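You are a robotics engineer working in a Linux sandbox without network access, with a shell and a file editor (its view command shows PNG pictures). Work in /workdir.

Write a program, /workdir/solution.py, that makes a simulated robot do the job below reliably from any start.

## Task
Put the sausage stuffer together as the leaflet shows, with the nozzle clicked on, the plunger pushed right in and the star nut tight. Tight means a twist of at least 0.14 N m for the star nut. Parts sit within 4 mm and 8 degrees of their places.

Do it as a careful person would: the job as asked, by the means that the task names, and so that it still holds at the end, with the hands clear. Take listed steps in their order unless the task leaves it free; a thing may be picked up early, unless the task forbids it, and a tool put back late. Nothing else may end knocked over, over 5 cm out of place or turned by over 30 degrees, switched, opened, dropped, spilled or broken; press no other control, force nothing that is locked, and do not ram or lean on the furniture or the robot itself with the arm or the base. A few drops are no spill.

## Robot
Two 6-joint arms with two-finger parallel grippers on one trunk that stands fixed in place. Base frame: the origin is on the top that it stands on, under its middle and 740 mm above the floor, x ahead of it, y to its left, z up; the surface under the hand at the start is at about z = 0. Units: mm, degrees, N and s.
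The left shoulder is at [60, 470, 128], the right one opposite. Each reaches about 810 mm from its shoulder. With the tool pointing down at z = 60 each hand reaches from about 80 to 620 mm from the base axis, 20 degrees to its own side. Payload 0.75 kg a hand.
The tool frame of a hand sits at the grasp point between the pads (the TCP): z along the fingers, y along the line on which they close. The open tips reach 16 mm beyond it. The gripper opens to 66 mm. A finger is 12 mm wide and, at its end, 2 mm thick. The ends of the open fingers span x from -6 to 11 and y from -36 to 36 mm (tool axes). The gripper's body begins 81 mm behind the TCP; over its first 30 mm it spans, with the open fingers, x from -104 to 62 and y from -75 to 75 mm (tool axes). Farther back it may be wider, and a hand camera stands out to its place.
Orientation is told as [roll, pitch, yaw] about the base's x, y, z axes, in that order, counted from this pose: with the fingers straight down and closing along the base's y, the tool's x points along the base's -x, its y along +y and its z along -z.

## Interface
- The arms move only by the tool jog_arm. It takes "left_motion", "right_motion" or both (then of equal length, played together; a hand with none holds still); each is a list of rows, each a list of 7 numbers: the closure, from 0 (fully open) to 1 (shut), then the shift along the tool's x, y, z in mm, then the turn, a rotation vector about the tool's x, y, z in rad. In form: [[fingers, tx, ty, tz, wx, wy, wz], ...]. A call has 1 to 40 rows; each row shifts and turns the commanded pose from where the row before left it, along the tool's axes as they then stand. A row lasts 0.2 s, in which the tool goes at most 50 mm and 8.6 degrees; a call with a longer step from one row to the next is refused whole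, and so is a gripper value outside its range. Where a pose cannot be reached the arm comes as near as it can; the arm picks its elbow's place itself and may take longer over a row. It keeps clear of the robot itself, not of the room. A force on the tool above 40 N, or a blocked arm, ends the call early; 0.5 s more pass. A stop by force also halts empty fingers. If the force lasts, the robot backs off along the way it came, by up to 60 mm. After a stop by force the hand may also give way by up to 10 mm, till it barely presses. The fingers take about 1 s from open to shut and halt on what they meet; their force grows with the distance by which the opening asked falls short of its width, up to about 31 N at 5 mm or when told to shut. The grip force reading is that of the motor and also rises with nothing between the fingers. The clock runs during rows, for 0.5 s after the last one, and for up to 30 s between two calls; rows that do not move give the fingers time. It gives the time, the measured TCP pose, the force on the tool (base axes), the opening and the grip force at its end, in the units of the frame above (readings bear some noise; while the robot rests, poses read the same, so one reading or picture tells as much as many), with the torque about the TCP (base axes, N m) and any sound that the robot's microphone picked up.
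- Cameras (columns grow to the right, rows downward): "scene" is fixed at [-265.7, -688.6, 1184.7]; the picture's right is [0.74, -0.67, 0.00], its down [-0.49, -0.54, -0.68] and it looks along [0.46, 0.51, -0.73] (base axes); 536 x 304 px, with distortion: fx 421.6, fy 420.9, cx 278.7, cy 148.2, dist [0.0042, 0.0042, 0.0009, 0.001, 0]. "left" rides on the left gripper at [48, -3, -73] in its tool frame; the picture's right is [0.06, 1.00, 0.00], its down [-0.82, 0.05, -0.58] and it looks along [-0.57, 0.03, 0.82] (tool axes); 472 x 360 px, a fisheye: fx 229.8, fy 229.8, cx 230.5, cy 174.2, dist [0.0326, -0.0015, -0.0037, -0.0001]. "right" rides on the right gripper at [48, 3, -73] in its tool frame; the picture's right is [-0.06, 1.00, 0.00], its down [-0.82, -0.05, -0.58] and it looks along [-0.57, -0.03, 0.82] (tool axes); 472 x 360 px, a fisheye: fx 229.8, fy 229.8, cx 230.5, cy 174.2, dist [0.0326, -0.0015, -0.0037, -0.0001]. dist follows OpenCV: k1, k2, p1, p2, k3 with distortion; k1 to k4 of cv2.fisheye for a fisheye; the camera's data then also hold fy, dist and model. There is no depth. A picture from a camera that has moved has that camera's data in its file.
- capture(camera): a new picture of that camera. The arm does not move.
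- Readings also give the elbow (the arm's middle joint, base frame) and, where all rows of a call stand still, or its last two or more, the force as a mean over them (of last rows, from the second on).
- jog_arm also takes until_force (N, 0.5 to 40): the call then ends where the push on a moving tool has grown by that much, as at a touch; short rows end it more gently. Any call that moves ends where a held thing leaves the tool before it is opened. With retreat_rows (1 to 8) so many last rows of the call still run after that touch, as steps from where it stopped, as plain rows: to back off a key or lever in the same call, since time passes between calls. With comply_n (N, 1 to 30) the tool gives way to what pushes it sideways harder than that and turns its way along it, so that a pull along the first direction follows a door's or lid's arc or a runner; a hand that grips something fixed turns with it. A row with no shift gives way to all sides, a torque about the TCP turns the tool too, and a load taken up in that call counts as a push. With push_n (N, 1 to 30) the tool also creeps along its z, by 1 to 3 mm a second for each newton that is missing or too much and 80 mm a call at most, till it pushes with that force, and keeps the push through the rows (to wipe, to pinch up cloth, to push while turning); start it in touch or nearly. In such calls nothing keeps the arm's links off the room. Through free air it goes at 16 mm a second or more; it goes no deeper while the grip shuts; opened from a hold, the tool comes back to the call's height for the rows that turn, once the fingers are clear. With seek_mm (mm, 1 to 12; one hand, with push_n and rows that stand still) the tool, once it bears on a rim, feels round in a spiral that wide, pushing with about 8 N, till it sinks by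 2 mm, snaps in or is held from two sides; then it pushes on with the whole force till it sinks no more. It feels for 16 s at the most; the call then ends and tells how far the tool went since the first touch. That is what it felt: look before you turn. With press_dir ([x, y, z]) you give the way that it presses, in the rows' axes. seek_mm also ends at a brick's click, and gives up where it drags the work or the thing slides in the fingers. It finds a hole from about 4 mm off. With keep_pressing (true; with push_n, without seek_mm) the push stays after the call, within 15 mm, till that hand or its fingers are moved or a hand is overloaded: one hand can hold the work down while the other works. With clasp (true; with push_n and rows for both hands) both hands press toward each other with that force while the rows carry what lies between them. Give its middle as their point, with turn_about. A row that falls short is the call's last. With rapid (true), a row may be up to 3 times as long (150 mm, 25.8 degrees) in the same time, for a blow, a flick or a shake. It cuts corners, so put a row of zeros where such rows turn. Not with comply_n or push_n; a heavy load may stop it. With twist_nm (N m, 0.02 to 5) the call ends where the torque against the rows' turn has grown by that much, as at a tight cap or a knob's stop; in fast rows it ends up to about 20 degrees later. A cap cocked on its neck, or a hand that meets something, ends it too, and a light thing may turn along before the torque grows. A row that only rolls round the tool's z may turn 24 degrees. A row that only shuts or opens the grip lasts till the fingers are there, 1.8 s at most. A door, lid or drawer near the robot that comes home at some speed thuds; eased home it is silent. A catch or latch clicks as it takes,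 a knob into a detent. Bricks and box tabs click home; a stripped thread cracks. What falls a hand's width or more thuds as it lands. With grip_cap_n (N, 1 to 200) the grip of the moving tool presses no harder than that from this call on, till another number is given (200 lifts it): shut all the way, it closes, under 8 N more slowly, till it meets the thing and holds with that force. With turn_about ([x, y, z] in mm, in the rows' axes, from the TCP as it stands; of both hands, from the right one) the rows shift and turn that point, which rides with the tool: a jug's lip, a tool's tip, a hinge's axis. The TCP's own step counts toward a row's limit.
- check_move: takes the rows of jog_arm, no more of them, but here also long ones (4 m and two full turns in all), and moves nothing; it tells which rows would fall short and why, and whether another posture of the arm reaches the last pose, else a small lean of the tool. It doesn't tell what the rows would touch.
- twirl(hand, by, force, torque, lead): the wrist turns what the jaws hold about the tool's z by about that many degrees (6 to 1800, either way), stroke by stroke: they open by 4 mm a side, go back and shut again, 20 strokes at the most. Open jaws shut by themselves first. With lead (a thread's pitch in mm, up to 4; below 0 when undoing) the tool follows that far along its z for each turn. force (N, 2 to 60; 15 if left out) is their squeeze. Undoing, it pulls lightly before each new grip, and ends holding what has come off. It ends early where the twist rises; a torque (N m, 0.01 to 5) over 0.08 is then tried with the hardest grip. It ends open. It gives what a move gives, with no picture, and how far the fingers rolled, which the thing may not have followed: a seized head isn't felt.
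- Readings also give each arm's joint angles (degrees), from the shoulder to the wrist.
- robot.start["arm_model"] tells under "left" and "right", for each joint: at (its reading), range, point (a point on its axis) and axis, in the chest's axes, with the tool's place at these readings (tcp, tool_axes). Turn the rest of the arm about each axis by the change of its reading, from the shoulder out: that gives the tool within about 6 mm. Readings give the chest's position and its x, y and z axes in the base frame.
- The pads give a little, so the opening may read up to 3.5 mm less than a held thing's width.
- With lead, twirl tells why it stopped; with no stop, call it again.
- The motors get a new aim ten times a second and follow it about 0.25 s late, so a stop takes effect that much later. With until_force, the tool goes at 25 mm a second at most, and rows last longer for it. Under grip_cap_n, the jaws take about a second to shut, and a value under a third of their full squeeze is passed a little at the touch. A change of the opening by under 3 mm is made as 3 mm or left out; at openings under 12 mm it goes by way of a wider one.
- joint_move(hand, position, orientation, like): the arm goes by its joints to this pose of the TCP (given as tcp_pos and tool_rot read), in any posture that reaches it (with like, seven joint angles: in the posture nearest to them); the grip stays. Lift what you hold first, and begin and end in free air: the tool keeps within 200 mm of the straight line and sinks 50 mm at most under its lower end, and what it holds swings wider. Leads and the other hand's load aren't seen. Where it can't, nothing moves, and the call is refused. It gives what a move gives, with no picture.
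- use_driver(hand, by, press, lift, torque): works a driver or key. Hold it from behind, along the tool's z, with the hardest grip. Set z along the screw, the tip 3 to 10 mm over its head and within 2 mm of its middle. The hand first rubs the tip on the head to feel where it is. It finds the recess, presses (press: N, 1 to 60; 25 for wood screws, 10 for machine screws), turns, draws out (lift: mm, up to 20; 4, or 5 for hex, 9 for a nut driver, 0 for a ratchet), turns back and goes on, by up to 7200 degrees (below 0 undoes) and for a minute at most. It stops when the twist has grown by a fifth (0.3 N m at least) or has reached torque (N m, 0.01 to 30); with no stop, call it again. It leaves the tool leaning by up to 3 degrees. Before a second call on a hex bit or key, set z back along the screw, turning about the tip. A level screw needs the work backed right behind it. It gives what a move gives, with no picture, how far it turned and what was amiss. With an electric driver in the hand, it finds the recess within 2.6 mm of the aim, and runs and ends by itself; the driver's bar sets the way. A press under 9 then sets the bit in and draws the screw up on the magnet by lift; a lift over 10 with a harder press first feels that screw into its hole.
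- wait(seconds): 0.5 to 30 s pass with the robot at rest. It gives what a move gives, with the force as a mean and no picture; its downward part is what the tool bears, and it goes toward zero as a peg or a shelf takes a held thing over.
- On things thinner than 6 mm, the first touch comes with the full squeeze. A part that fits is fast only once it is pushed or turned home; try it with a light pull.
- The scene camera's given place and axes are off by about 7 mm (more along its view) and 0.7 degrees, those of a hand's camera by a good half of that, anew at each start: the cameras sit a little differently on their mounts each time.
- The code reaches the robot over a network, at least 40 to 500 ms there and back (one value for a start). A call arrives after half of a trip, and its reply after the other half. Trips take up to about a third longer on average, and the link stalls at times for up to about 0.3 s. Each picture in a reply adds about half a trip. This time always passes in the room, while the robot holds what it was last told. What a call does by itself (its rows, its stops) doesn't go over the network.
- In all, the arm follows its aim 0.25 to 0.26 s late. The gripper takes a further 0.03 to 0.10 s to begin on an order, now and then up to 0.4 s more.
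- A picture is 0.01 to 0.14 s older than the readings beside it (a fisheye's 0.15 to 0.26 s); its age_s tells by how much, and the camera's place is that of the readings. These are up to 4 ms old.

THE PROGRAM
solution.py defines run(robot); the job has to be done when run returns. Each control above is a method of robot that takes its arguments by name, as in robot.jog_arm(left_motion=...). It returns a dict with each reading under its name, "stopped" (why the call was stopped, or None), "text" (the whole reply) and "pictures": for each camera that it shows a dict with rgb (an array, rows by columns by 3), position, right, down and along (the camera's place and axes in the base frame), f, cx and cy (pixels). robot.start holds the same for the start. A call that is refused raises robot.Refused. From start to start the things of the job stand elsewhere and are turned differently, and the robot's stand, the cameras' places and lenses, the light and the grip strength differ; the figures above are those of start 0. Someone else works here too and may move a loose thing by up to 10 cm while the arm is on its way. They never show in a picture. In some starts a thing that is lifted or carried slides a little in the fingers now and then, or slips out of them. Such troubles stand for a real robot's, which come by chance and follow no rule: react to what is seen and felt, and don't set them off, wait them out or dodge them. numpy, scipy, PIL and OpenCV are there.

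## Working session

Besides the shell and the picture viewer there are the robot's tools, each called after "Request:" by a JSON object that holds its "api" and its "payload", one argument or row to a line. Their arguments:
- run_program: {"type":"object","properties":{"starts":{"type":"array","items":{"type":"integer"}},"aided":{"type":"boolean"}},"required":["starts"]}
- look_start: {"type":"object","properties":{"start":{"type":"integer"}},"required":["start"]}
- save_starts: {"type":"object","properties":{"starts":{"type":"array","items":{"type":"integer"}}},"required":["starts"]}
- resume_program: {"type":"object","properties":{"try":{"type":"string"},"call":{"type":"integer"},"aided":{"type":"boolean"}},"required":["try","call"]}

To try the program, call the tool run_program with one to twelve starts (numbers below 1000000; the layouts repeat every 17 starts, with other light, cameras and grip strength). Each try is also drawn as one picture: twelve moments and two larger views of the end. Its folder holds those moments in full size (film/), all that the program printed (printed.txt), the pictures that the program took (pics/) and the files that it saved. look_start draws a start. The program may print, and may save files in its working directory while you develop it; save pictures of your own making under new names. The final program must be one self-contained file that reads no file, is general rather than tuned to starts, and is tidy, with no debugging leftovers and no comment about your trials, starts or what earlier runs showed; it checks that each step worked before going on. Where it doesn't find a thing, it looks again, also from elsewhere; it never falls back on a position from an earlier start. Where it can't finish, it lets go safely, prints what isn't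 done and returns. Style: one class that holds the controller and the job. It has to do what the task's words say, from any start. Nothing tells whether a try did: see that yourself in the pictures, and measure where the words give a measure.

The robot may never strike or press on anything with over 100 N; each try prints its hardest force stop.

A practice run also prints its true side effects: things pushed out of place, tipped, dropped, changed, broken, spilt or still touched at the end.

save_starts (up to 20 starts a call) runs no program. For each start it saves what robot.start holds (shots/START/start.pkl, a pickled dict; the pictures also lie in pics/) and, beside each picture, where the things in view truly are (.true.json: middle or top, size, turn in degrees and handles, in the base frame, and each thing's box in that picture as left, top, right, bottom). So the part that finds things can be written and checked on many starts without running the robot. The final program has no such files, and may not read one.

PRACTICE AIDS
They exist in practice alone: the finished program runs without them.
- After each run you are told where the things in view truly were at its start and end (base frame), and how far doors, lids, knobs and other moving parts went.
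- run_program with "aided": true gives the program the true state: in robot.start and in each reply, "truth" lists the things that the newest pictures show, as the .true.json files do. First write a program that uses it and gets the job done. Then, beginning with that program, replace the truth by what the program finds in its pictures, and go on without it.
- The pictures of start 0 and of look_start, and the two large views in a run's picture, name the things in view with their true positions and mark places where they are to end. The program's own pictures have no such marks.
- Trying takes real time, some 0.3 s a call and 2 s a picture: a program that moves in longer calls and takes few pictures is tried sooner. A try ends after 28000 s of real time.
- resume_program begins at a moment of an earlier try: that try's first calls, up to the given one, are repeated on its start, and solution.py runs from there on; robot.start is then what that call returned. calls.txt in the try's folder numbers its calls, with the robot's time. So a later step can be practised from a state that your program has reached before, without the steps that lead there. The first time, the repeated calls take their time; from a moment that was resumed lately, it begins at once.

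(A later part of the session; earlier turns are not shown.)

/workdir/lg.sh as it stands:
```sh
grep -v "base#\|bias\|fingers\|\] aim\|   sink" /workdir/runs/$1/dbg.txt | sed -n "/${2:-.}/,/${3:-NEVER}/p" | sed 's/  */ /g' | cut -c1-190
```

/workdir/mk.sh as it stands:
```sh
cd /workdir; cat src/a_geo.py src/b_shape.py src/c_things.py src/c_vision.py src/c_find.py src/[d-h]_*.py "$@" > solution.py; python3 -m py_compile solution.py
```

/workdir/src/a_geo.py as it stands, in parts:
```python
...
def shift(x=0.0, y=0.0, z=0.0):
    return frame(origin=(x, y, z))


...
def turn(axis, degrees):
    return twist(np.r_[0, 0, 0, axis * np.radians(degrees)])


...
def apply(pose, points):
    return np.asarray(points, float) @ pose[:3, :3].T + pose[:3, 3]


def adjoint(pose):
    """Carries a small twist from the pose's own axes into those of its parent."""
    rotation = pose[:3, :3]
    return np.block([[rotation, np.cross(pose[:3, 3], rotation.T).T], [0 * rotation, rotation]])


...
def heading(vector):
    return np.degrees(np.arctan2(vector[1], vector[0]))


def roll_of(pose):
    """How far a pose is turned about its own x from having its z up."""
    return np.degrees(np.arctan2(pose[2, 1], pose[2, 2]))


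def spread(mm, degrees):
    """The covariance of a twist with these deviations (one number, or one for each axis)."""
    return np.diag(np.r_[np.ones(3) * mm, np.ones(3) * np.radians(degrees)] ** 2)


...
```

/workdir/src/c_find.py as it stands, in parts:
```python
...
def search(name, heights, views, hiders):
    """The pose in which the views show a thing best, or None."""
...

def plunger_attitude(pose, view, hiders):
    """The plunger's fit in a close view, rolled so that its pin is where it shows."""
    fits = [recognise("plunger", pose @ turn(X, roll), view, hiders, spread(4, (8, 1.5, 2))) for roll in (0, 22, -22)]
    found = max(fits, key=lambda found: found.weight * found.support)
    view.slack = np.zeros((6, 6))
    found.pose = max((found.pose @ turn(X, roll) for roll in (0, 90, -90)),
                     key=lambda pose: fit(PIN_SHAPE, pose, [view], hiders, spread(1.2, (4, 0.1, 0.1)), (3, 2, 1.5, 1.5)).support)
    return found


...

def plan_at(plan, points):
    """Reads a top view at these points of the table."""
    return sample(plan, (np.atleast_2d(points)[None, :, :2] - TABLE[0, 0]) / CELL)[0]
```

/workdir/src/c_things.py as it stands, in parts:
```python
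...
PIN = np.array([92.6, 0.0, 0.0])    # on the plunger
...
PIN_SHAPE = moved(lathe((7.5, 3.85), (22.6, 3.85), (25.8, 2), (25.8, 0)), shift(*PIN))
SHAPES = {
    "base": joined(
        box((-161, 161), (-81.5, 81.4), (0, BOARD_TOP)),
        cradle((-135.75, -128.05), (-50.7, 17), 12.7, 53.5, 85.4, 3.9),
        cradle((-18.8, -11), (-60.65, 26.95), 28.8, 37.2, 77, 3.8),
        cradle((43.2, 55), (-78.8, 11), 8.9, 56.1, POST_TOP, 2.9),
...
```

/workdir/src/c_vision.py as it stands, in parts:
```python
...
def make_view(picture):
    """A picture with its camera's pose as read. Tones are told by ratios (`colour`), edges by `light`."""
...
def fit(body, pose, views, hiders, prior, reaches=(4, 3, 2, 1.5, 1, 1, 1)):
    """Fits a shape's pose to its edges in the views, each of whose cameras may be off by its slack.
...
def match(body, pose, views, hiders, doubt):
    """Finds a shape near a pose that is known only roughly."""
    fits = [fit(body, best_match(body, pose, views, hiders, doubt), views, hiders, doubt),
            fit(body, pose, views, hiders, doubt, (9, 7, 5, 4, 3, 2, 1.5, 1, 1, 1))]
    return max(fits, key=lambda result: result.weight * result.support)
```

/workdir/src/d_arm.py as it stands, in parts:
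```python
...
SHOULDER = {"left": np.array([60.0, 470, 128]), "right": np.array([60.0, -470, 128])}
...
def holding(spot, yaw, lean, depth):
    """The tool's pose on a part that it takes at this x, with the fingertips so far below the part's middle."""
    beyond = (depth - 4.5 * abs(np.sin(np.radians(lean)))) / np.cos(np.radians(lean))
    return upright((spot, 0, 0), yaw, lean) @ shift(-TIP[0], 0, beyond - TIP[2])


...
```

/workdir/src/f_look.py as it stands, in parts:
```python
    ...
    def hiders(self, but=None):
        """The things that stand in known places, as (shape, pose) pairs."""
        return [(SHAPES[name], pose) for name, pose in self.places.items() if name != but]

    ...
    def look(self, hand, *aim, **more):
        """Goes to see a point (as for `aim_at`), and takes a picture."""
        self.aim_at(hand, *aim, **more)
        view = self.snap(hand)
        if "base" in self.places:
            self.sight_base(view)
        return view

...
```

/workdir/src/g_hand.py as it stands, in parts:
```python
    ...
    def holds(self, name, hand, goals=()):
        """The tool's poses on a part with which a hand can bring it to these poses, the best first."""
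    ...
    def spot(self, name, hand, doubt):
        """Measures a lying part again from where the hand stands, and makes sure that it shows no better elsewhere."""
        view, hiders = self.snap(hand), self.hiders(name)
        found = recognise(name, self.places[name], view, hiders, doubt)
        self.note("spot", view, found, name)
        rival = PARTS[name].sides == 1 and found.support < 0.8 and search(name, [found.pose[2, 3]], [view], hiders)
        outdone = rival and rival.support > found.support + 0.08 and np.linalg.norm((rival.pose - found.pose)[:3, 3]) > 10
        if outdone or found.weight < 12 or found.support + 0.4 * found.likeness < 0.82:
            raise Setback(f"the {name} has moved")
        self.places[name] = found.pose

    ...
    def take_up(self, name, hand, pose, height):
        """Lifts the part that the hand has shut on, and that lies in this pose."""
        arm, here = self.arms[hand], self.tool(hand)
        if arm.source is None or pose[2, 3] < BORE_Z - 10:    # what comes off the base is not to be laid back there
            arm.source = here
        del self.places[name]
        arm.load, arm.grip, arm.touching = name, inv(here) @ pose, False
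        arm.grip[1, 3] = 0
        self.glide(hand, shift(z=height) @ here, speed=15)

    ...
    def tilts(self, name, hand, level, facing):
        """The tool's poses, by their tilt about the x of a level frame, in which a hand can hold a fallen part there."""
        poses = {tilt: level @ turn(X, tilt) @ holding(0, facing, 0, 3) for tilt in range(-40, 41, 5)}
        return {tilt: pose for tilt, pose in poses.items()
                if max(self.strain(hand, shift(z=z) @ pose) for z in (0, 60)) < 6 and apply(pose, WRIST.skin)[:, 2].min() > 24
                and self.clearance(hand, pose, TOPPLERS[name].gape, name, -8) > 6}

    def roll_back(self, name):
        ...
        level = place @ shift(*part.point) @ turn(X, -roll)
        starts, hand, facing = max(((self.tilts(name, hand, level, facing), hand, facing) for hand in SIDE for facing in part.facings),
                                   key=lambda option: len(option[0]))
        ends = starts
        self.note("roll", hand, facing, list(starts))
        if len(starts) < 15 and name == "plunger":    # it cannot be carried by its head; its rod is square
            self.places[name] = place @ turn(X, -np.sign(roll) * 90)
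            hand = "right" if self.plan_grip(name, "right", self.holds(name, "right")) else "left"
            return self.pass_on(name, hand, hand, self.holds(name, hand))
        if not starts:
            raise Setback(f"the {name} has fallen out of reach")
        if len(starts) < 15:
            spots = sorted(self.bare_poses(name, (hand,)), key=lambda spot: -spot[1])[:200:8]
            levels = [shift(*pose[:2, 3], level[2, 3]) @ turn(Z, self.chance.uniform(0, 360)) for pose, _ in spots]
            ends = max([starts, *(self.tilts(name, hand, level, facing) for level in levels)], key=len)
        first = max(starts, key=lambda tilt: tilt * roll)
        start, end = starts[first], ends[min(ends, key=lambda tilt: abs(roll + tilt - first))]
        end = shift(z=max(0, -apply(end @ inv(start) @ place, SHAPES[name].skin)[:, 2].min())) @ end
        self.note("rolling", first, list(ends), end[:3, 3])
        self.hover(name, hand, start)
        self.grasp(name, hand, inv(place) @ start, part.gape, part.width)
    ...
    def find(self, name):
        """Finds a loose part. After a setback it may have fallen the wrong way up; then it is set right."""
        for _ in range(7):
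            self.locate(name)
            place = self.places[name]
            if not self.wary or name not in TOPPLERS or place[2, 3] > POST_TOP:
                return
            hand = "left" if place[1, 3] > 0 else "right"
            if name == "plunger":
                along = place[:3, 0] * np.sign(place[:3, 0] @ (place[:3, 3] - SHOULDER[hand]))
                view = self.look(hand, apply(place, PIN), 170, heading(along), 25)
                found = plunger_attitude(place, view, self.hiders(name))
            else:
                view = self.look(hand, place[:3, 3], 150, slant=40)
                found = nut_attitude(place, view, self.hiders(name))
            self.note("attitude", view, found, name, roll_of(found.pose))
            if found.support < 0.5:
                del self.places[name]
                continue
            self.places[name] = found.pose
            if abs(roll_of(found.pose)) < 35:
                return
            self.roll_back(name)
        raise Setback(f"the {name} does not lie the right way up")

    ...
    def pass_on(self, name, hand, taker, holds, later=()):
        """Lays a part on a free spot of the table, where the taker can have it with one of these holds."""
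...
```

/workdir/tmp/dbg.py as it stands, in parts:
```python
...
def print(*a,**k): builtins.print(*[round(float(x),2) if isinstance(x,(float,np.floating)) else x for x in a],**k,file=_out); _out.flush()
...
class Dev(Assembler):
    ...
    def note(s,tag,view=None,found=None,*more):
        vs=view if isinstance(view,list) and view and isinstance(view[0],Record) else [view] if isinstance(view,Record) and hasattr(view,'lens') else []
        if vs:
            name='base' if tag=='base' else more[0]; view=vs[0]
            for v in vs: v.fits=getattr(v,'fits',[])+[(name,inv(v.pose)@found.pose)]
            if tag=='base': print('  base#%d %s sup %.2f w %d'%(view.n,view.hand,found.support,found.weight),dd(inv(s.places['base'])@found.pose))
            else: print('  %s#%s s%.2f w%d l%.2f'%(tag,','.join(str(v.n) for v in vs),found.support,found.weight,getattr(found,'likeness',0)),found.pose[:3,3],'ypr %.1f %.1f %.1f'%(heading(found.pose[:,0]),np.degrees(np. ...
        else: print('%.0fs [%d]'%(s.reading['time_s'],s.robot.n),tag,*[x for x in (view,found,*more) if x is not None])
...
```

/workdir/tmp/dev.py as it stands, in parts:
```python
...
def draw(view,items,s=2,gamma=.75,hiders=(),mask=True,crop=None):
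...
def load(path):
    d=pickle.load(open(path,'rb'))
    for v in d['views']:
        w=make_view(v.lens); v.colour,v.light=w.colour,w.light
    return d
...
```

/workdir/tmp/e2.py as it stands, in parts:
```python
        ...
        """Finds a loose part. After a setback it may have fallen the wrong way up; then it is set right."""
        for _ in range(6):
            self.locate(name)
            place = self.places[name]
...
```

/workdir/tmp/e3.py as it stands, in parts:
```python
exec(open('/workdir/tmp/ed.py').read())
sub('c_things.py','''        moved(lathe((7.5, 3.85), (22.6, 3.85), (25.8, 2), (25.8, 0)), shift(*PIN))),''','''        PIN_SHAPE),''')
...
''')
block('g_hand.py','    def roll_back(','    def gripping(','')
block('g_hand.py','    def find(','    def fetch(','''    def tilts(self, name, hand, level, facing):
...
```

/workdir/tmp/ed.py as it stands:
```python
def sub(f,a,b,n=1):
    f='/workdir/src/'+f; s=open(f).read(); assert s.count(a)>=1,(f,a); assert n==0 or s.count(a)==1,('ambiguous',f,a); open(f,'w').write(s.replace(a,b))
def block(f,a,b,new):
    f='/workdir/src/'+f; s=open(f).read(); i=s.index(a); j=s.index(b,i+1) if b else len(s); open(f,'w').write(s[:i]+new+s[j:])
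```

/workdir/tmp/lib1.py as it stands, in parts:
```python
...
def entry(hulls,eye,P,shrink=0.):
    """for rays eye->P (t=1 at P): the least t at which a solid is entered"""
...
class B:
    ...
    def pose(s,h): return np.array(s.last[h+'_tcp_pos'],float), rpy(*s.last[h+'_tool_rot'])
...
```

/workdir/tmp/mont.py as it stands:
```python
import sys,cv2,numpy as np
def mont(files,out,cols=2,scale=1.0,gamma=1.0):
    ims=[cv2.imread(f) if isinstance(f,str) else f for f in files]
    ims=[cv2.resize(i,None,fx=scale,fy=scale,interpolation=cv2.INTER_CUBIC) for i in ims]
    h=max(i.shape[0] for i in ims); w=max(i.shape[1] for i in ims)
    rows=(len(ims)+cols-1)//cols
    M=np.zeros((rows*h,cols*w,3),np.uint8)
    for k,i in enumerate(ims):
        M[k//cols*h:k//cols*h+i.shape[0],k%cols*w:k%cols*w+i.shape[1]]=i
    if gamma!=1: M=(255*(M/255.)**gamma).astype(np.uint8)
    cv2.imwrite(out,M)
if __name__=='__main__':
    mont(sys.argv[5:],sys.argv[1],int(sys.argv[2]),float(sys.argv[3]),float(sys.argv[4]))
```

```bash
cd /workdir && cat > tmp/t_v.py <<'E'
exec(open('/workdir/tmp/dev.py').read())
ims=[]
for run,ids in (('041_start43',(47,49,50,52,54)),('041_start46',(47,48,50,53))):
    d=pickle.load(open(f'/workdir/runs/{run}/log.pkl','rb'))
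    for i in ids:
        v=d['views'][i]; w=make_view(v.lens); v.colour,v.light=w.colour,w.light
        P=v.pose@dict(v.fits)['nut']
        ims.append(draw(v,[(SHAPES['nut'],P)],4,gamma=.5,mask=False,crop=(P[:3,3],55)))
mont(ims,'/workdir/tmp/a.png',3)
E
python3 tmp/t_v.py
```

```text
Traceback (most recent call last):
  File "/workdir/tmp/t_v.py", line 7, in <module>
    P=v.pose@dict(v.fits)['nut']
             ~~~~~~~~~~~~^^^^^^^
KeyError: 'nut'
```

View /workdir/tmp/a.png

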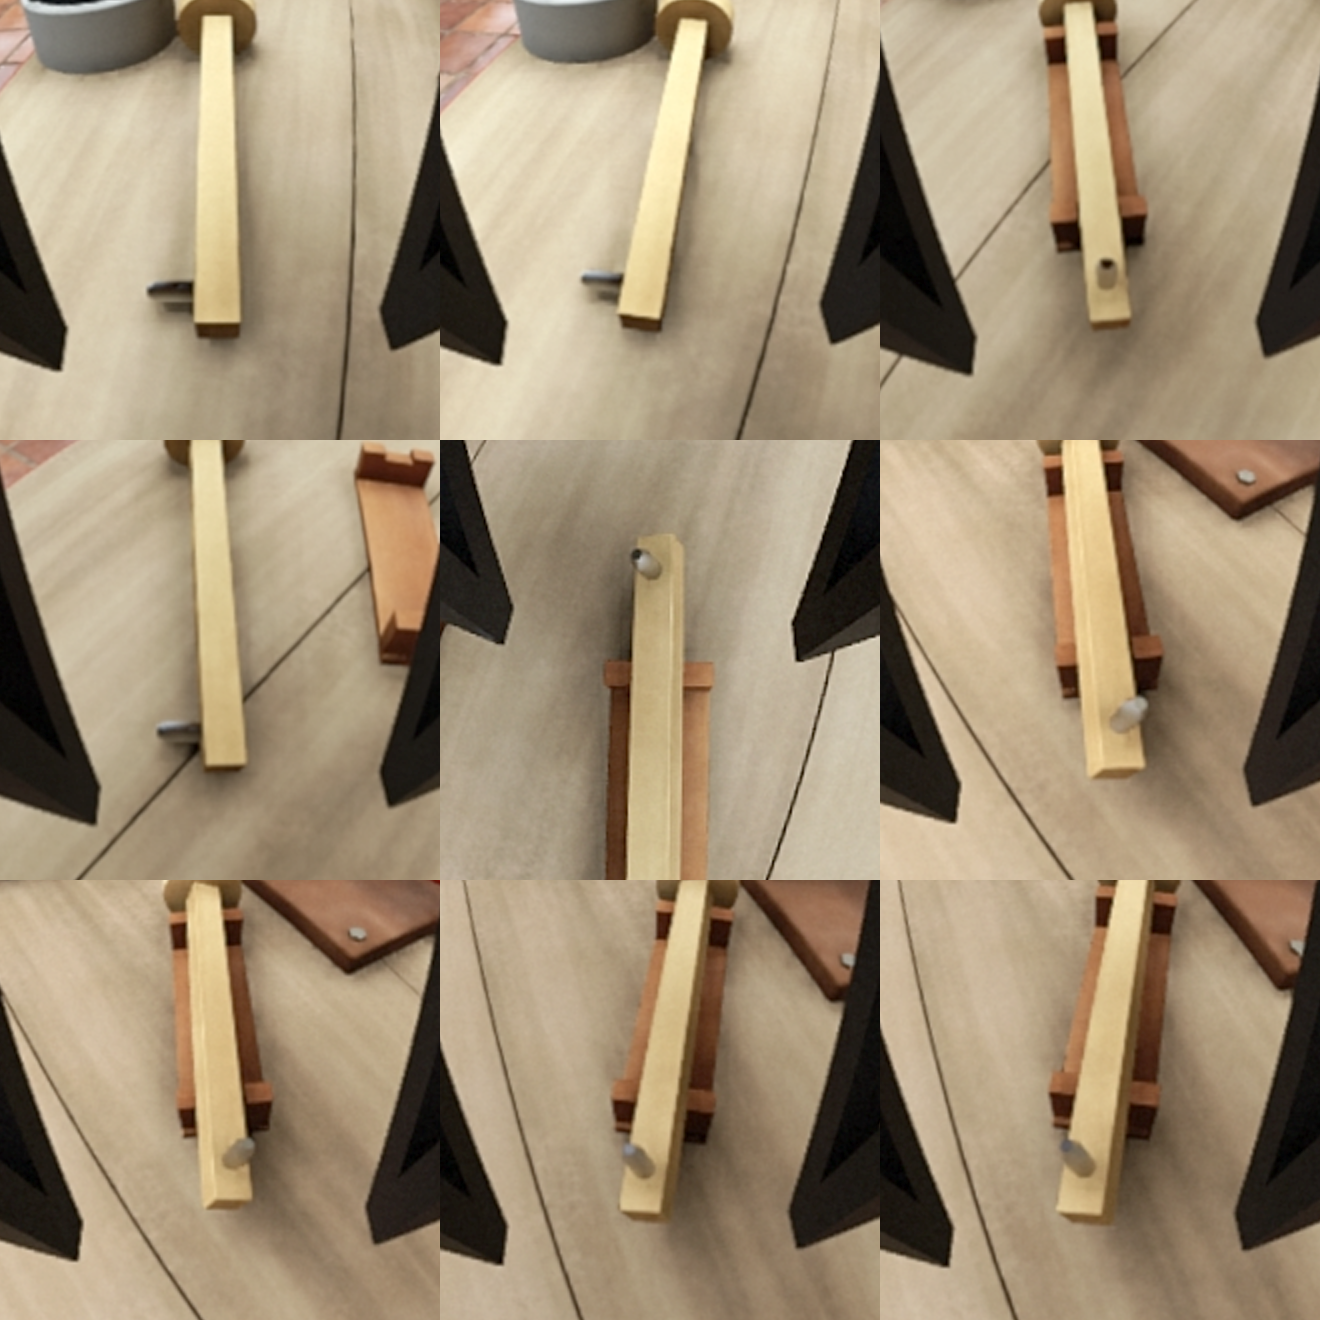

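```bash
cd /workdir && sed -i 's/(47,48,50,53)/(47,49,50,53)/; s/^        P=v.pose@dict/        if "nut" not in dict(getattr(v,"fits",[])): continue\n        P=v.pose@dict/; s/SHAPES\[.nut.\],P)\],4/SHAPES["nut"],P)],3/' tmp/t_v.py && python3 tmp/t_v.py
```

```text
(no output)
```

View /workdir/tmp/a.png

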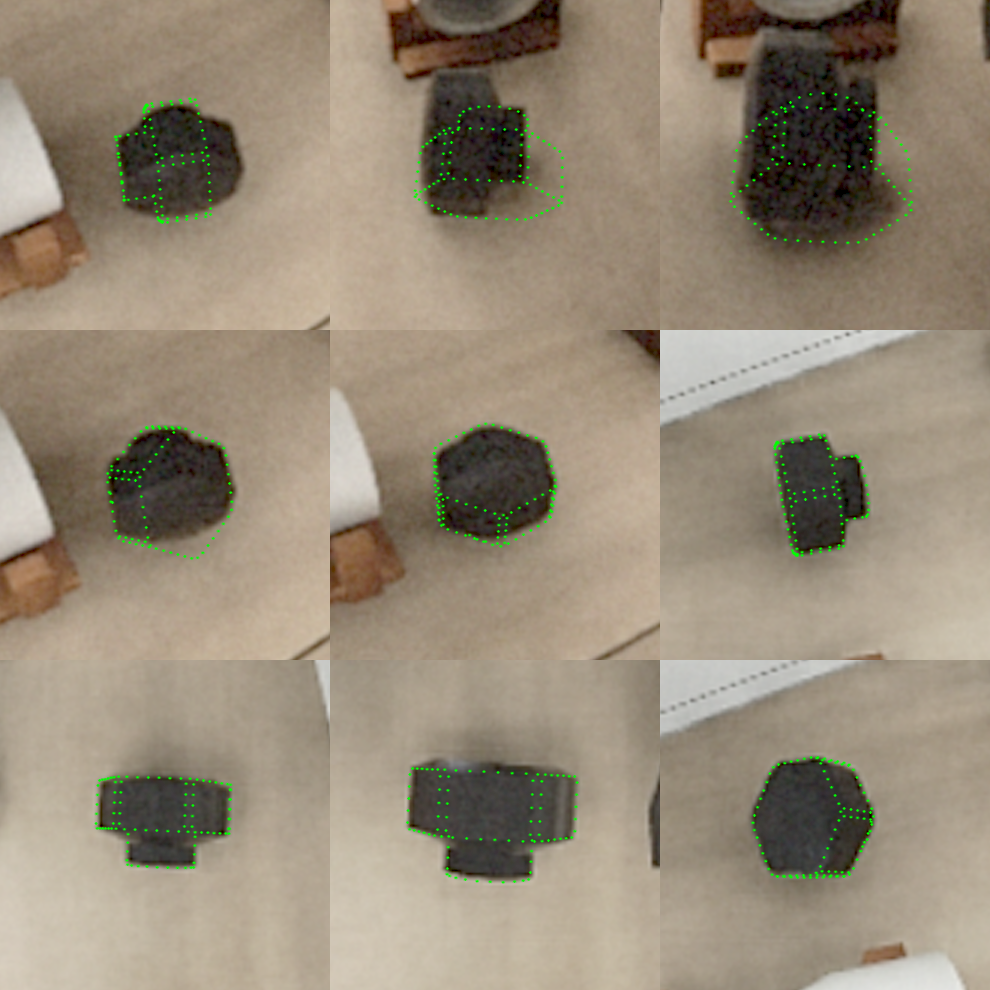

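```bash
cd /workdir && cat > tmp/e4.py <<'E'
exec(open('/workdir/tmp/ed.py').read())
block('c_find.py','def plunger_attitude(','def plan_at(','''def plunger_attitude(pose, views, hiders):
    """The plunger's fit in close views, rolled so that its pin is where it shows; the support is the pin's."""
    fits = [match(SHAPES["plunger"], pose @ turn(X, roll), views, hiders, spread(4, (8, 1.5, 2))) for roll in (0, 22, -22)]
    pose = max(fits, key=lambda found: found.weight * found.support).pose
    pins = [(fit(PIN_SHAPE, pose @ turn(X, roll), views, hiders, spread(1.2, (4, 0.1, 0.1)), (3, 2, 1.5, 1.5)).support, roll)
            for roll in (0, 90, -90)]
    print("   pins", np.round(pins, 2).tolist())  # self.note(
    return Record(pose=pose @ turn(X, max(pins)[1]), support=max(pins)[0], weight=0)


def nut_attitude(pose, views, hiders):
    """The nut's fit in close views: upright, upside down, on its side, or leaning on its hub."""
    fits = []
    for roll, yaws in ((0, (0, 30)), (180, (0, 30)), (90, range(0, 360, 30)), (54, range(0, 360, 30))):
        height, carry = -apply(turn(X, roll), SHAPES["nut"].skin)[:, 2].min(), adjoint(turn(X, -roll))
        for yaw in yaws:
            guess = shift(*pose[:2, 3], height) @ turn(Z, yaw) @ turn(X, roll)
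            found = match(SHAPES["nut"], guess, views, hiders, carry @ spread((4, 4, 1.5), (1, 1, 12)) @ carry.T)
            fits.append((found.weight * found.support * np.exp(-((found.pose[2, 3] - height) / 8) ** 2), found))
    print("   attitudes", [(int(roll_of(f.pose)), round(f.support, 2), round(m, 1)) for m, f in sorted(fits, key=lambda x: -x[0])[:5]])  # self.note(
    return max(fits, key=lambda entry: entry[0])[1]


''')
block('g_hand.py','''            if name == "plunger":
                along''','''                del self.places[name]
                continue''','''            yaw = heading(place[:3, 3] - SHOULDER[hand])
            if name == "plunger":
                along = heading(place[:3, 0] * np.sign(np.cos(np.radians(heading(place[:3, 0]) - yaw))))
                views = [self.look(hand, apply(place, PIN), 170, along + swing, 25) for swing in (-20, 20)]
            else:
                views = [self.look(hand, place[:3, 3], 150, yaw + swing, slant) for swing, slant in ((-45, 45), (0, 10), (45, 45))]
            found = (plunger_attitude if name == "plunger" else nut_attitude)(place, views, self.hiders(name))
            self.note("attitude", views, found, name, roll_of(found.pose))
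            if found.support < 0.45:
''')
sub('g_hand.py','for _ in range(7):\n            self.locate','for _ in range(6):\n            self.locate')
sub('g_hand.py','range(-40, 41, 5)}','range(-45, 46, 5)}')
sub('g_hand.py','''            return self.pass_on(name, hand, hand, self.holds(name, hand))
''','''            return self.pass_on(name, hand, hand, [Record(hold=holding(part.point[0], facing, 0, 3), cost=0.0) for facing in part.facings])
''')
sub('g_hand.py','''        if len(starts) < 15:
''','''        if len(starts) < 12:
''')
sub('g_hand.py','''        if outdone or found.weight < 12''','''        sunken = apply(found.pose, SHAPES[name].skin)[:, 2].min() < -8
        if outdone or sunken or found.weight < 12''')
E
python3 tmp/e4.py && sh mk.sh tmp/dbg.py tmp/xc.py && sed -i 's/for o in s.log\[:-(17 if .leaflet. not in s.places else 6)\]/for o in s.log[:-(17 if "leaflet" not in s.places else 7)]/' tmp/dbg.py && grep -ah "spot#" runs/03[01349]_start*/dbg.txt | python3 -c "
import sys,re,numpy as np,collections
exec(open('tmp/dev.py').read())
d=collections.defaultdict(list)
for l in sys.stdin:
    m=re.search(r'\[(.*?)\] ypr (\S+) (\S+) (\S+) (\w+)',l); p=[float(x) for x in m[1].split()]
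    T=shift(*p)@turn(Y,-float(m[3]))@turn(X,float(m[4])); d[m[5]].append(apply(T,SHAPES[m[5]].skin)[:,2].min())
for k,v in d.items(): print(k,len(v),np.sort(v)[:6].round(1),np.percentile(v,[5,50]).round(1))"
```

```text
barrel 147 [-2.4 -1.4 -0.7 -0.7 -0.6 -0.4] [-0.3  9. ]
nut 567 [-20.9 -14.8 -12.4 -11.9 -11.6 -10.4] [-7.3  0.3]
nozzle 141 [-1.1 -0.7 -0.6 -0.3 -0.1  0.2] [ 0.6 12.7]
plunger 131 [-0.6 -0.6 -0.5 -0.3 -0.2  0.1] [0.2 8.7]
lever 211 [-11.2  -3.7  -3.6  -3.3  -3.2  -3. ] [-2.8 -0.2]
```

```bash
cd /workdir && grep -ah "spot#" runs/03[0134]_start*/dbg.txt | grep -a "nut$\|lever$" | python3 -c "
import sys,re,numpy as np,collections
exec(open('tmp/dev.py').read())
d=collections.defaultdict(list)
for l in sys.stdin:
    m=re.search(r'\[(.*?)\] ypr (\S+) (\S+) (\S+) (\w+)',l); p=[float(x) for x in m[1].split()]
    T=shift(*p)@turn(Y,-float(m[3]))@turn(X,float(m[4])); d[m[5]].append((round(apply(T,SHAPES[m[5]].skin)[:,2].min(),1),l.split()[1]))
for k,v in d.items(): print(k,len(v),[(float(a),b) for a,b in sorted(v)[:8]])"; sh mk.sh tmp/dbg.py tmp/xc.py
```

```text
nut 456 [(-4.1, 's0.81'), (-4.0, 's0.75'), (-3.9, 's0.81'), (-3.7, 's0.72'), (-3.6, 's0.82'), (-3.6, 's0.87'), (-3.3, 's0.72'), (-3.1, 's0.79')]
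lever 157 [(-11.2, 's0.32'), (-3.7, 's0.95'), (-3.6, 's0.96'), (-3.3, 's0.96'), (-3.2, 's0.96'), (-3.0, 's0.93'), (-3.0, 's0.93'), (-3.0, 's0.97')]
```

Request:
{"api": "run_program", "payload": {
  "starts": [43,44,46,47],
  "aided": true
}}

```text
start 43: the program ran to its end; ended at 1530 s after 988 calls; force stops 0; side effects: none; picture: runs/042_start43/film.png
truly, at the start (base frame, mm): stuffer barrel middle [285.0, 239.0, 42.0], turned 5.0 degrees; plunger middle [244.0, -76.0, 33.0], turned -96.0 degrees; stuffer lever middle [491.0, -247.0, 18.0], turned 20.0 degrees; sausage nozzle middle [459.0, 365.0, 30.0], turned -113.0 degrees; star nut middle [473.0, 284.0, 11.0], turned -106.0 degrees; plunger rest middle [244.0, -68.0, 14.0], turned -96.0 degrees; barrel rest middle [281.0, 241.0, 15.0], turned -85.0 degrees; nozzle rest middle [459.0, 360.0, 13.0], turned -93.0 degrees; lever rest middle [467.0, -280.0, 8.0], turned -169.0 degrees; leaflet middle [682.0, 111.0, 133.0], turned -86.0 degrees
truly, at the end (base frame, mm): stuffer barrel middle [285.0, 239.0, 42.0], turned 5.0 degrees; plunger middle [458.0, -371.0, 18.0], turned -1.0 degrees; stuffer lever middle [489.0, -237.0, 14.0], turned 13.0 degrees; sausage nozzle middle [459.0, 365.0, 30.0], turned -113.0 degrees; star nut middle [372.0, 407.0, 11.0], turned 25.0 degrees; nozzle rest middle [459.0, 360.0, 13.0], turned -93.0 degrees; barrel rest middle [281.0, 241.0, 15.0], turned -85.0 degrees; lever rest middle [466.0, -279.0, 8.0], turned -169.0 degrees

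start 44: the program ran to its end; ended at 1508 s after 839 calls; force stops 0; side effects: none; picture: runs/042_start44/film.png
truly, at the start (base frame, mm): stuffer barrel middle [250.0, 193.0, 42.0], turned 34.0 degrees; plunger middle [184.0, -123.0, 33.0], turned -52.0 degrees; stuffer lever middle [443.0, -280.0, 7.0], turned -60.0 degrees; sausage nozzle middle [386.0, 302.0, 30.0], turned -82.0 degrees; star nut middle [438.0, 386.0, 11.0], turned -140.0 degrees; nozzle rest middle [389.0, 298.0, 13.0], turned -62.0 degrees; plunger rest middle [179.0, -117.0, 14.0], turned -52.0 degrees; barrel rest middle [246.0, 193.0, 15.0], turned -56.0 degrees; leaflet middle [673.0, 120.0, 133.0], turned -85.0 degrees; lever rest middle [505.0, -295.0, 8.0], turned -154.0 degrees; meat basin middle [680.0, 580.0, 36.0], turned -90.0 degrees
truly, at the end (base frame, mm): stuffer barrel middle [250.0, 193.0, 42.0], turned 34.0 degrees; plunger middle [261.0, -317.0, 19.0], turned -88.0 degrees; stuffer lever middle [443.0, -280.0, 7.0], turned -60.0 degrees; sausage nozzle middle [386.0, 302.0, 30.0], turned -82.0 degrees; star nut middle [416.0, 424.0, 11.0], turned -3.0 degrees; nozzle rest middle [389.0, 298.0, 13.0], turned -62.0 degrees; barrel rest middle [246.0, 193.0, 15.0], turned -56.0 degrees; lever rest middle [505.0, -295.0, 8.0], turned -154.0 degrees; plunger rest middle [170.0, -123.0, 14.0], turned -47.0 degrees

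start 46: the program ran to its end; ended at 1185 s after 630 calls; force stops 0; side effects: none; picture: runs/042_start46/film.png
truly, at the start (base frame, mm): stuffer barrel middle [249.0, 262.0, 42.0], turned 19.0 degrees; plunger middle [230.0, 51.0, 33.0], turned -72.0 degrees; stuffer lever middle [469.0, -169.0, 6.0], turned -135.0 degrees; sausage nozzle middle [404.0, 423.0, 30.0], turned -115.0 degrees; star nut middle [472.0, 357.0, 11.0], turned 23.0 degrees; nozzle rest middle [403.0, 418.0, 13.0], turned -95.0 degrees; barrel rest middle [245.0, 263.0, 15.0], turned -71.0 degrees; leaflet middle [644.0, 251.0, 133.0], turned -81.0 degrees; plunger rest middle [228.0, 58.0, 14.0], turned -72.0 degrees
truly, at the end (base frame, mm): stuffer barrel middle [249.0, 262.0, 42.0], turned 19.0 degrees; plunger middle [230.0, 49.0, 33.0], turned -72.0 degrees; stuffer lever middle [469.0, -169.0, 6.0], turned -135.0 degrees; sausage nozzle middle [404.0, 423.0, 30.0], turned -115.0 degrees; star nut middle [256.0, 433.0, 11.0], turned -16.0 degrees; nozzle rest middle [403.0, 418.0, 13.0], turned -95.0 degrees; barrel rest middle [245.0, 263.0, 15.0], turned -71.0 degrees; leaflet middle [646.0, 251.0, 133.0], turned -81.0 degrees; lever rest middle [426.0, -114.0, 8.0], turned -152.0 degrees

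start 47: the program ran to its end; ended at 2349 s after 959 calls; force stops 0; side effects: none; picture: runs/042_start47/film.png
truly, at the start (base frame, mm): stuffer barrel middle [168.0, 149.0, 42.0], turned 14.0 degrees; plunger middle [204.0, -159.0, 33.0], turned -117.0 degrees; stuffer lever middle [454.0, -303.0, 8.0], turned -104.0 degrees; sausage nozzle middle [329.0, 360.0, 30.0], turned -129.0 degrees; star nut middle [366.0, 203.0, 11.0], turned 171.0 degrees; plunger rest middle [208.0, -152.0, 14.0], turned -117.0 degrees; barrel rest middle [164.0, 150.0, 15.0], turned -76.0 degrees; leaflet middle [617.0, 65.0, 133.0], turned -96.0 degrees; lever rest middle [418.0, -291.0, 8.0], turned 172.0 degrees; nozzle rest middle [327.0, 355.0, 13.0], turned -109.0 degrees
truly, at the end (base frame, mm): stuffer barrel middle [168.0, 149.0, 42.0], turned 14.0 degrees; plunger middle [51.0, -134.0, 17.0], turned -97.0 degrees; stuffer lever middle [454.0, -303.0, 8.0], turned -104.0 degrees; sausage nozzle middle [329.0, 360.0, 30.0], turned -129.0 degrees; star nut middle [316.0, 186.0, 14.0], turned -45.0 degrees; nozzle rest middle [327.0, 355.0, 13.0], turned -109.0 degrees; lever rest middle [418.0, -291.0, 8.0], turned 172.0 degrees; plunger rest middle [206.0, -150.0, 14.0], turned -112.0 degrees; barrel rest middle [164.0, 150.0, 15.0], turned -76.0 degrees; meat basin middle [630.0, 530.0, 36.0], turned -90.0 degrees
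```

```bash
cd /workdir; cat > at.sh <<'E'
for r in runs/$1*; do echo "== $r"; grep -a "Setback\|attitude#\|\] roll\|Error\|TEXT\|relay" $r/dbg.txt | grep -av "INJECT\|dropped\|TEXT None ..stops\|RESULT.*True" | sed 's/np.float..//g; s/  */ /g; s/Setback //; s/ypr//; s/ l[01]\.[0-9]*//; s/,[0-9,]* s/ s/; s/\[\(-*[0-9]*\), [-0-9, ]*, \(-*[0-9]*\)\]/\1..\2/; s/\] \[.*//' | cut -c1-100 | head -${2:-44}; done
E
sh at.sh 042
```

```text
== runs/042_start43
TRUTH plunger [([246.0, -76.0, 36.0], -93.0, 2)]
 attitude#26 s0.81 w0 [252.5 -71.2 35.8]  -92.6 2.3 0.9 plunger 0.94
TRUTH plunger [([246.0, -76.0, 36.0], -93.0, 2)]
 [153] TEXT stopped in row 1 (left hand): the held thing left the tool; the commanded pose is now th
while nut: stopped in row 1 (left hand): the held thing left the tool; the commanded pose is now the
 attitude#35 s0.71 w179 [422.4 285.7 11.7]  44.5 0.2 0.8 nut 179.22
274s [174] roll left 90 -20..0
286s [177] rolling 0 -5..30 [203.3 263.9 21.8]
 attitude#43 s0.73 w183 [196.5 262.7 12. ]  20.2 0.3 0.4 nut 179.62
351s [220] roll left -90 0..10
361s [223] rolling 10 -30..5 [410.8 277.9 28.9]
 attitude#51 s0.67 w165 [409.4 270.7 12.8]  32.5 0.5 0.3 nut 179.69
421s [267] roll left 90 -25..5
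431s [270] rolling 5 -35..40 [375.4 344.7 24. ]
 attitude#59 s0.70 w166 [379.1 330.7 12.5]  8.4 0.1 1.1 nut 178.91
502s [315] roll left 90 -35..25
502s [315] rolling 25 -35..25 [377.5 341.2 25.4]
 attitude#67 s0.56 w116 [370. 369.7 12.2]  -169.1 1.0 51.7 nut 51.68
568s [358] roll left 90 -20..45
568s [358] rolling 45 -20..45 [370.8 366.6 26.4]
 attitude#74 s0.83 w131 [369. 372.3 9.9]  7.4 0.3 -0.1 nut -0.1
TRUTH nut [([363.0, 370.0, 11.0], -83.0, 0)]
TRUTH plunger [([238.0, -77.0, 35.0], -89.0, 83)]
 attitude#83 s0.79 w0 [245.6 -72. 36.3]  -89.4 -1.2 84.1 plunger 84.23
700s [447] roll right 180 -30..10
711s [453] relay 0.64 9 [ 200. -245. 23.5 0. 0. 165. 
 attitude#93 s0.71 w0 [ 194.9 -246.7 18. ]  166.0 -4.8 84.8 plunger 91.96
798s [507] roll right 0 -15..45
807s [513] relay 1.12 9 [ 455. -365. 23.5 0. 0. 0. 
 attitude#103 s0.77 w0 [ 454.8 -365.4 18.5]  -0.4 -5.2 84.8 plunger 90.46
880s [559] roll right 0 -45..45
880s [559] rolling 45 -45..45 [ 367. -355.5 35.6]
while plunger: the plunger has moved
 attitude#109 s0.71 w0 [ 454. -368.1 19. ]  0.4 -4.3 80.3 plunger 98.71
922s [588] roll right 0 -45..45
922s [588] rolling 45 -45..45 [ 365.9 -359.5 34.8]
while plunger: the plunger has moved
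 attitude#115 s0.62 w0 [ 455. -368.6 20.8]  0.3 -5.6 81.0 plunger 97.08
965s [619] roll right 0 -45..45
965s [619] rolling 45 -45..45 [ 367.2 -359.9 38.6]
while plunger: the plunger has moved
 attitude#121 s0.66 w0 [ 454.4 -365. 18.1]  -0.4 -4.4 81.4 plunger 97.4
1010s [651] roll right 0 -45..45
1010s [651] rolling 45 -45..45 [ 366.4 -355.2 34.1]
== runs/042_start44
TRUTH plunger [([174.0, -129.0, 35.0], -47.0, 73)]
 attitude#26 s0.71 w0 [ 176. -126.9 35.5]  -46.5 0.2 75.3 plunger 75.32
206s [108] roll right 0 -45..-20
220s [114] relay 0.96 9 [ 320. -275. 23.5 0. 0. 90. 
 attitude#36 s0.60 w0 [ 321.3 -278.6 18.9]  91.1 -4.2 80.6 plunger 98.4
303s [155] roll right 0 -10..45
314s [161] relay 1.33 9 [ 260. -305. 23.5 -0. 0. -90. 
 attitude#46 s0.62 w0 [ 259.7 -308.9 19.3]  -89.9 -4.6 82.3 plunger 96.18
395s [205] roll right 180 -45..35
395s [205] rolling 35 -45..35 [ 268.8 -213. 36.3]
 attitude#52 s0.75 w0 [ 256.2 -309.9 20. ]  -89.4 -4.0 9.2 plunger 9.2
TRUTH plunger [([254.0, -310.0, 18.0], -90.0, 10)]
TRUTH nut [([451.0, 334.0, 11.0], 164.0, 180)]
 attitude#61 s0.68 w174 [446.2 335.7 12.8]  13.6 0.4 0.4 nut 179.59
536s [302] roll left 90 -35..20
536s [302] rolling 20 -35..20 [443.7 346.1 25.2]
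 attitude#68 s0.69 w170 [438.4 315. 12.6]  12.1 -0.4 1.3 nut 178.72
606s [343] roll left -90 -40..-25
616s [346] rolling -25 -5..35 [292. 367.1 25.4]
 attitude#76 s0.66 w175 [281. 367.4 11.7]  13.1 0.5 0.5 nut 179.55
683s [388] roll left 90 5..30
692s [391] rolling 30 -25..40 [436.6 371.6 26.9]
 attitude#84 s0.69 w181 [436. 400.4 13.2]  39.4 -0.0 1.3 nut 178.67
771s [434] roll left 90 -35..40
771s [434] rolling 40 -35..40 [429.2 408.6 24.9]
 attitude#91 s0.51 w133 [427.6 402.8 15.1]  36.7 -0.6 89.3 nut 89.61
846s [478] roll left 90 -35..45
846s [478] rolling 45 -35..45 [422.7 409.5 23.4]
 attitude#98 s0.58 w135 [414.4 423.8 17.5]  -149.0 -0.4 89.6 nut 89.79
917s [515] roll left 90 -30..45
917s [515] rolling 45 -30..45 [418.2 417.4 26.8]
while nut: the nut does not lie the right way up
 attitude#105 s0.75 w139 [410. 425.2 10.6]  27.5 0.4 -0.1 nut -0.14
TRUTH nut [([416.0, 424.0, 11.0], -3.0, 0)]
TRUTH plunger [([260.0, -317.0, 19.0], -87.0, 45)]
 attitude#114 s0.31 w0 [ 258.7 -337.4 63.3]  -86.8 5.7 -84.2 plunger -90.87
while plunger: the plunger was not found
 attitude#132 s0.65 w0 [ 261.9 -316.1 20.2]  -86.8 -3.8 -47.1 plunger -47.24
1226s [672] roll right 180 -45..25
1226s [672] rolling -45 -45..25 [ 256.7 -220.3 39.5]
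while plunger: the plunger has moved
 attitude#142 s0.61 w0 [ 261.6 -316.1 20. ]  -86.8 -3.8 -47.3 plunger -47.4
1300s [713] roll right 180 -45..25
1300s [713] rolling -45 -45..25 [ 256.3 -220.3 39.4]
== runs/042_start46
TRUTH plunger [([230.0, 49.0, 33.0], -72.0, 0)]
 attitude#26 s0.81 w0 [226.1 51.7 28.8]  -71.7 0.1 0.0 plunger 0.05
TRUTH plunger [([230.0, 49.0, 33.0], -72.0, 0)]
TRUTH nut [([501.0, 378.0, 11.0], -121.0, 180)]
 attitude#34 s0.65 w160 [493.3 380.9 11.6]  29.3 0.6 0.2 nut 179.76
280s [160] roll left 90 -30..-5
294s [164] rolling -5 -25..20 [319.1 389.1 22.5]
 attitude#42 s0.74 w175 [317.3 377. 12.4]  5.5 1.7 -0.2 nut -179.81
374s [212] roll left 90 -15..20
385s [215] rolling -15 -15..20 [317. 376.3 28.7]
 attitude#50 s0.76 w181 [313.9 382.7 12.3]  6.4 0.7 0.4 nut 179.64
456s [257] roll left 90 -15..20
467s [260] rolling 20 -15..20 [313. 389.9 26.6]
 attitude#58 s0.74 w183 [311.3 375.7 11.5]  6.8 0.5 0.1 nut 179.92
530s [295] roll left 90 -10..20
541s [298] rolling 20 -10..20 [310.5 381.8 26.4]
 attitude#66 s0.74 w180 [304.7 375.9 11.9]  11.0 0.6 0.3 nut 179.68
602s [332] roll left 90 -5..20
613s [335] rolling 20 -5..20 [303.6 380.9 26. ]
 attitude#74 s0.73 w179 [300.8 372.3 12.8]  11.9 0.5 0.1 nut 179.94
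684s [376] roll left 90 -5..15
698s [380] rolling 15 -5..15 [299.7 377.3 25. ]
while nut: the nut does not lie the right way up
 attitude#82 s0.74 w171 [297.8 370.2 12.3]  14.1 1.1 -1.0 nut -179.0
778s [427] roll left 90 0..15
790s [430] rolling 0 0..15 [297.5 370.6 25.2]
 attitude#90 s0.75 w183 [296.8 371.1 12.4]  14.5 0.2 0.4 nut 179.57
857s [469] roll left 90 0..15
870s [472] rolling 15 0..15 [295.7 375. 24.4]
 attitude#98 s0.74 w187 [294.6 369.4 12.4]  16.3 0.6 -0.5 nut -179.46
938s [512] roll left 90 0..10
952s [516] rolling 0 20..40 [263.8 443.7 28.2]
 attitude#106 s0.76 w181 [249.6 436.2 12.1]  13.9 1.0 0.7 nut 179.28
1032s [557] roll left 90 []
while nut: the nut has fallen out of reach
 attitude#110 s0.76 w184 [249.9 435.7 12. ]  13.8 0.6 0.3 nut 179.72
1068s [575] roll left 90 []
while nut: the nut has fallen out of reach
 attitude#114 s0.76 w185 [249.8 435.7 12.4]  13.3 0.4 0.7 nut 179.34
1104s [593] roll left 90 []
while nut: the nut has fallen out of reach
 attitude#118 s0.76 w190 [249.8 435.7 12. ]  14.0 0.6 0.6 nut 179.44
1139s [611] roll left 90 []
while nut: the nut has fallen out of reach
== runs/042_start47
TRUTH plunger [([212.0, -160.0, 38.0], -106.0, 21)]
 attitude#26 s0.71 w0 [ 213.8 -156.8 37.9]  -105.2 2.0 19.3 plunger 19.3
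TRUTH plunger [([212.0, -160.0, 38.0], -106.0, 21)]
TRUTH nut [([320.0, 182.0, 16.0], 11.0, 90)]
 attitude#35 s0.47 w117 [317.2 185. 15.3]  12.3 1.3 88.6 nut 90.61
330s [159] roll left -90 -45..10
330s [159] rolling 10 -45..10 [316.1 188.7 27.8]
 attitude#42 s0.40 w98 [310.2 185.9 15.7]  101.3 0.8 89.2 nut 89.88
 attitude#47 s0.37 w98 [317.9 187. 11.4]  -2.7 1.9 -1.5 nut -178.55
 attitude#52 s0.42 w92 [318.7 187.3 14.3]  -77.7 -1.4 88.5 nut 90.63
 attitude#57 s0.38 w97 [314.3 191.8 13.9]  22.4 0.6 88.9 nut 89.11
 attitude#64 s0.43 w79 [317.3 185.5 14.7]  -112.1 -0.1 53.8 nut 53.76
while nut: the nut does not lie the right way up
 attitude#69 s0.41 w94 [318.4 187.3 14.6]  -77.0 -0.5 89.5 nut 90.13
 attitude#74 s0.38 w97 [311.4 190.7 13.8]  39.1 0.7 87.8 nut 87.97
 attitude#79 s0.38 w96 [311.5 190.8 15.7]  40.1 0.0 86.0 nut 86.03
 attitude#84 s0.44 w79 [314.3 187.5 11.2]  35.5 0.2 -0.4 nut -0.45
 attitude#89 s0.41 w79 [317.3 185.7 14.4]  -110.4 0.1 53.8 nut 53.82
 attitude#94 s0.38 w87 [318.5 187.2 14.8]  -77.2 -0.2 89.7 nut 89.87
while nut: the nut does not lie the right way up
 attitude#99 s0.43 w88 [318.1 186.5 13.1]  -103.0 -1.4 55.4 nut 55.47
 attitude#104 s0.44 w78 [314.6 187.4 11.1]  35.0 -0.0 -0.6 nut -0.61
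 attitude#109 s0.38 w91 [312.7 190.7 14.6]  27.4 1.7 86.9 nut 87.43
 attitude#116 s0.38 w99 [313.2 191.1 15.1]  28.0 -0.6 86.9 nut 86.95
 attitude#121 s0.41 w95 [319. 187.6 14.1]  -72.7 -1.0 88.5 nut 88.9
 attitude#126 s0.38 w96 [310.9 185.7 16.1]  101.1 0.1 89.9 nut 90.09
while nut: the nut does not lie the right way up
 attitude#131 s0.41 w93 [318.3 187.3 14.8]  -79.0 -0.6 89.4 nut 89.89
 attitude#136 s0.44 w81 [317.5 185.9 14. ]  -105.7 -0.7 54.6 nut 54.6
 attitude#141 s0.42 w82 [317.9 185.4 14. ]  -110.7 0.1 56.5 nut 56.5
 attitude#146 s0.38 w83 [318.6 186.6 16.9]  -81.0 -1.7 87.4 nut 92.01
 attitude#151 s0.47 w94 [318.4 185.9 12.7]  -102.3 0.5 55.3 nut 55.26
1422s [592] roll left 90 []
while nut: the nut has fallen out of reach
 attitude#155 s0.39 w97 [311. 185.7 14.2]  103.8 2.3 87.6 nut 90.67
 attitude#162 s0.43 w76 [314.3 187.1 10.3]  35.8 0.1 -0.6 nut -0.61
 attitude#167 s0.40 w94 [311.1 190.3 14.8]  49.1 -0.1 87.2 nut 87.24
 attitude#172 s0.37 w95 [314. 190.7 14.4]  23.5 0.8 87.5 nut 87.63
 attitude#177 s0.41 w79 [316.4 184.4 13.9]  -155.3 -0.0 53.8 nut 53.84
 attitude#182 s0.38 w94 [311.7 191. 14.9]  29.8 3.4 85.8 nut 87.64
while nut: the nut does not lie the right way up
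 attitude#192 s0.40 w90 [318.6 187.2 14.2]  -76.7 -1.6 88.1 nut 88.92
 attitude#197 s0.41 w75 [314.4 187.2 10.6]  35.6 0.3 -0.5 nut -0.48
 attitude#202 s0.35 w84 [311.6 190.7 15.4]  31.3 0.8 88.1 nut 88.28
```

```bash
cd /workdir && sh lg.sh 042_start43 "rolling 45 .-45" "Setback" | head -6 | cut -c1-150; sh lg.sh 042_start44 "rolling -45" "Setback" | head -5 | cut -c1-150;  grep -a "TRUTH" runs/042_start47/dbg.txt | tail -1; cat > tmp/t_v.py <<'E'
exec(open('/workdir/tmp/dev.py').read())
ims=[]
for run,ids,name,s,r in (('042_start47',(35,36,37,42,43,44),'nut',3,60),('042_start43',(105,106,111),'plunger',1,180),('042_start44',(134,135,114),'plunger',1,180)):
    d=pickle.load(open(f'/workdir/runs/{run}/log.pkl','rb'))
    for i in ids:
        v=d['views'][i]; w=make_view(v.lens); v.colour,v.light=w.colour,w.light
        if name not in dict(getattr(v,"fits",[])): continue
        P=v.pose@dict(v.fits)[name]
        ims.append(draw(v,[(SHAPES[name],P)],s,gamma=.6,mask=False,crop=(P[:3,3],r)))
mont(ims,'/workdir/tmp/a.png',3)
E
python3 tmp/t_v.py
```

```text
880s [559] rolling 45 [-45, -40, -35, -30, -25, -20, -15, -10, -5, 0, 5, 10, 15, 20, 25, 30, 35, 40, 45] [ 367. -355.5 35.6]
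 spot#105 s0.69 w134 l0.85 [ 454.8 -365.6 18.7] ypr -0.4 -4.8 85.2 plunger
 spot#106 s0.70 w166 l0.52 [ 454.7 -366.2 18.5] ypr -0.5 -4.5 85.3 plunger
 spot#107 s0.61 w159 l0.42 [ 455. -365.9 18.3] ypr -0.4 -4.5 85.4 plunger
Setback while plunger: the plunger has moved
922s [588] rolling 45 [-45, -40, -35, -30, -25, -20, -15, -10, -5, 0, 5, 10, 15, 20, 25, 30, 35, 40, 45] [ 365.9 -359.5 34.8]
1226s [672] rolling -45 [-45, -40, -35, -30, -25, -20, -15, -10, -5, 0, 5, 10, 15, 20, 25] [ 256.7 -220.3 39.5]
 spot#134 s0.79 w110 l0.52 [ 261.4 -314.3 18.2] ypr -87.1 -3.9 -46.9 plunger
 spot#135 s0.74 w108 l0.24 [ 261.7 -315.3 19.4] ypr -87.2 -3.7 -45.7 plunger
 spot#136 s0.79 w135 l0.03 [ 262. -315.2 19.3] ypr -87.1 -3.6 -43.5 plunger
Setback while plunger: the plunger has moved
Setback TRUTH plunger [([51.0, -134.0, 17.0], -97.0, 99)]
```

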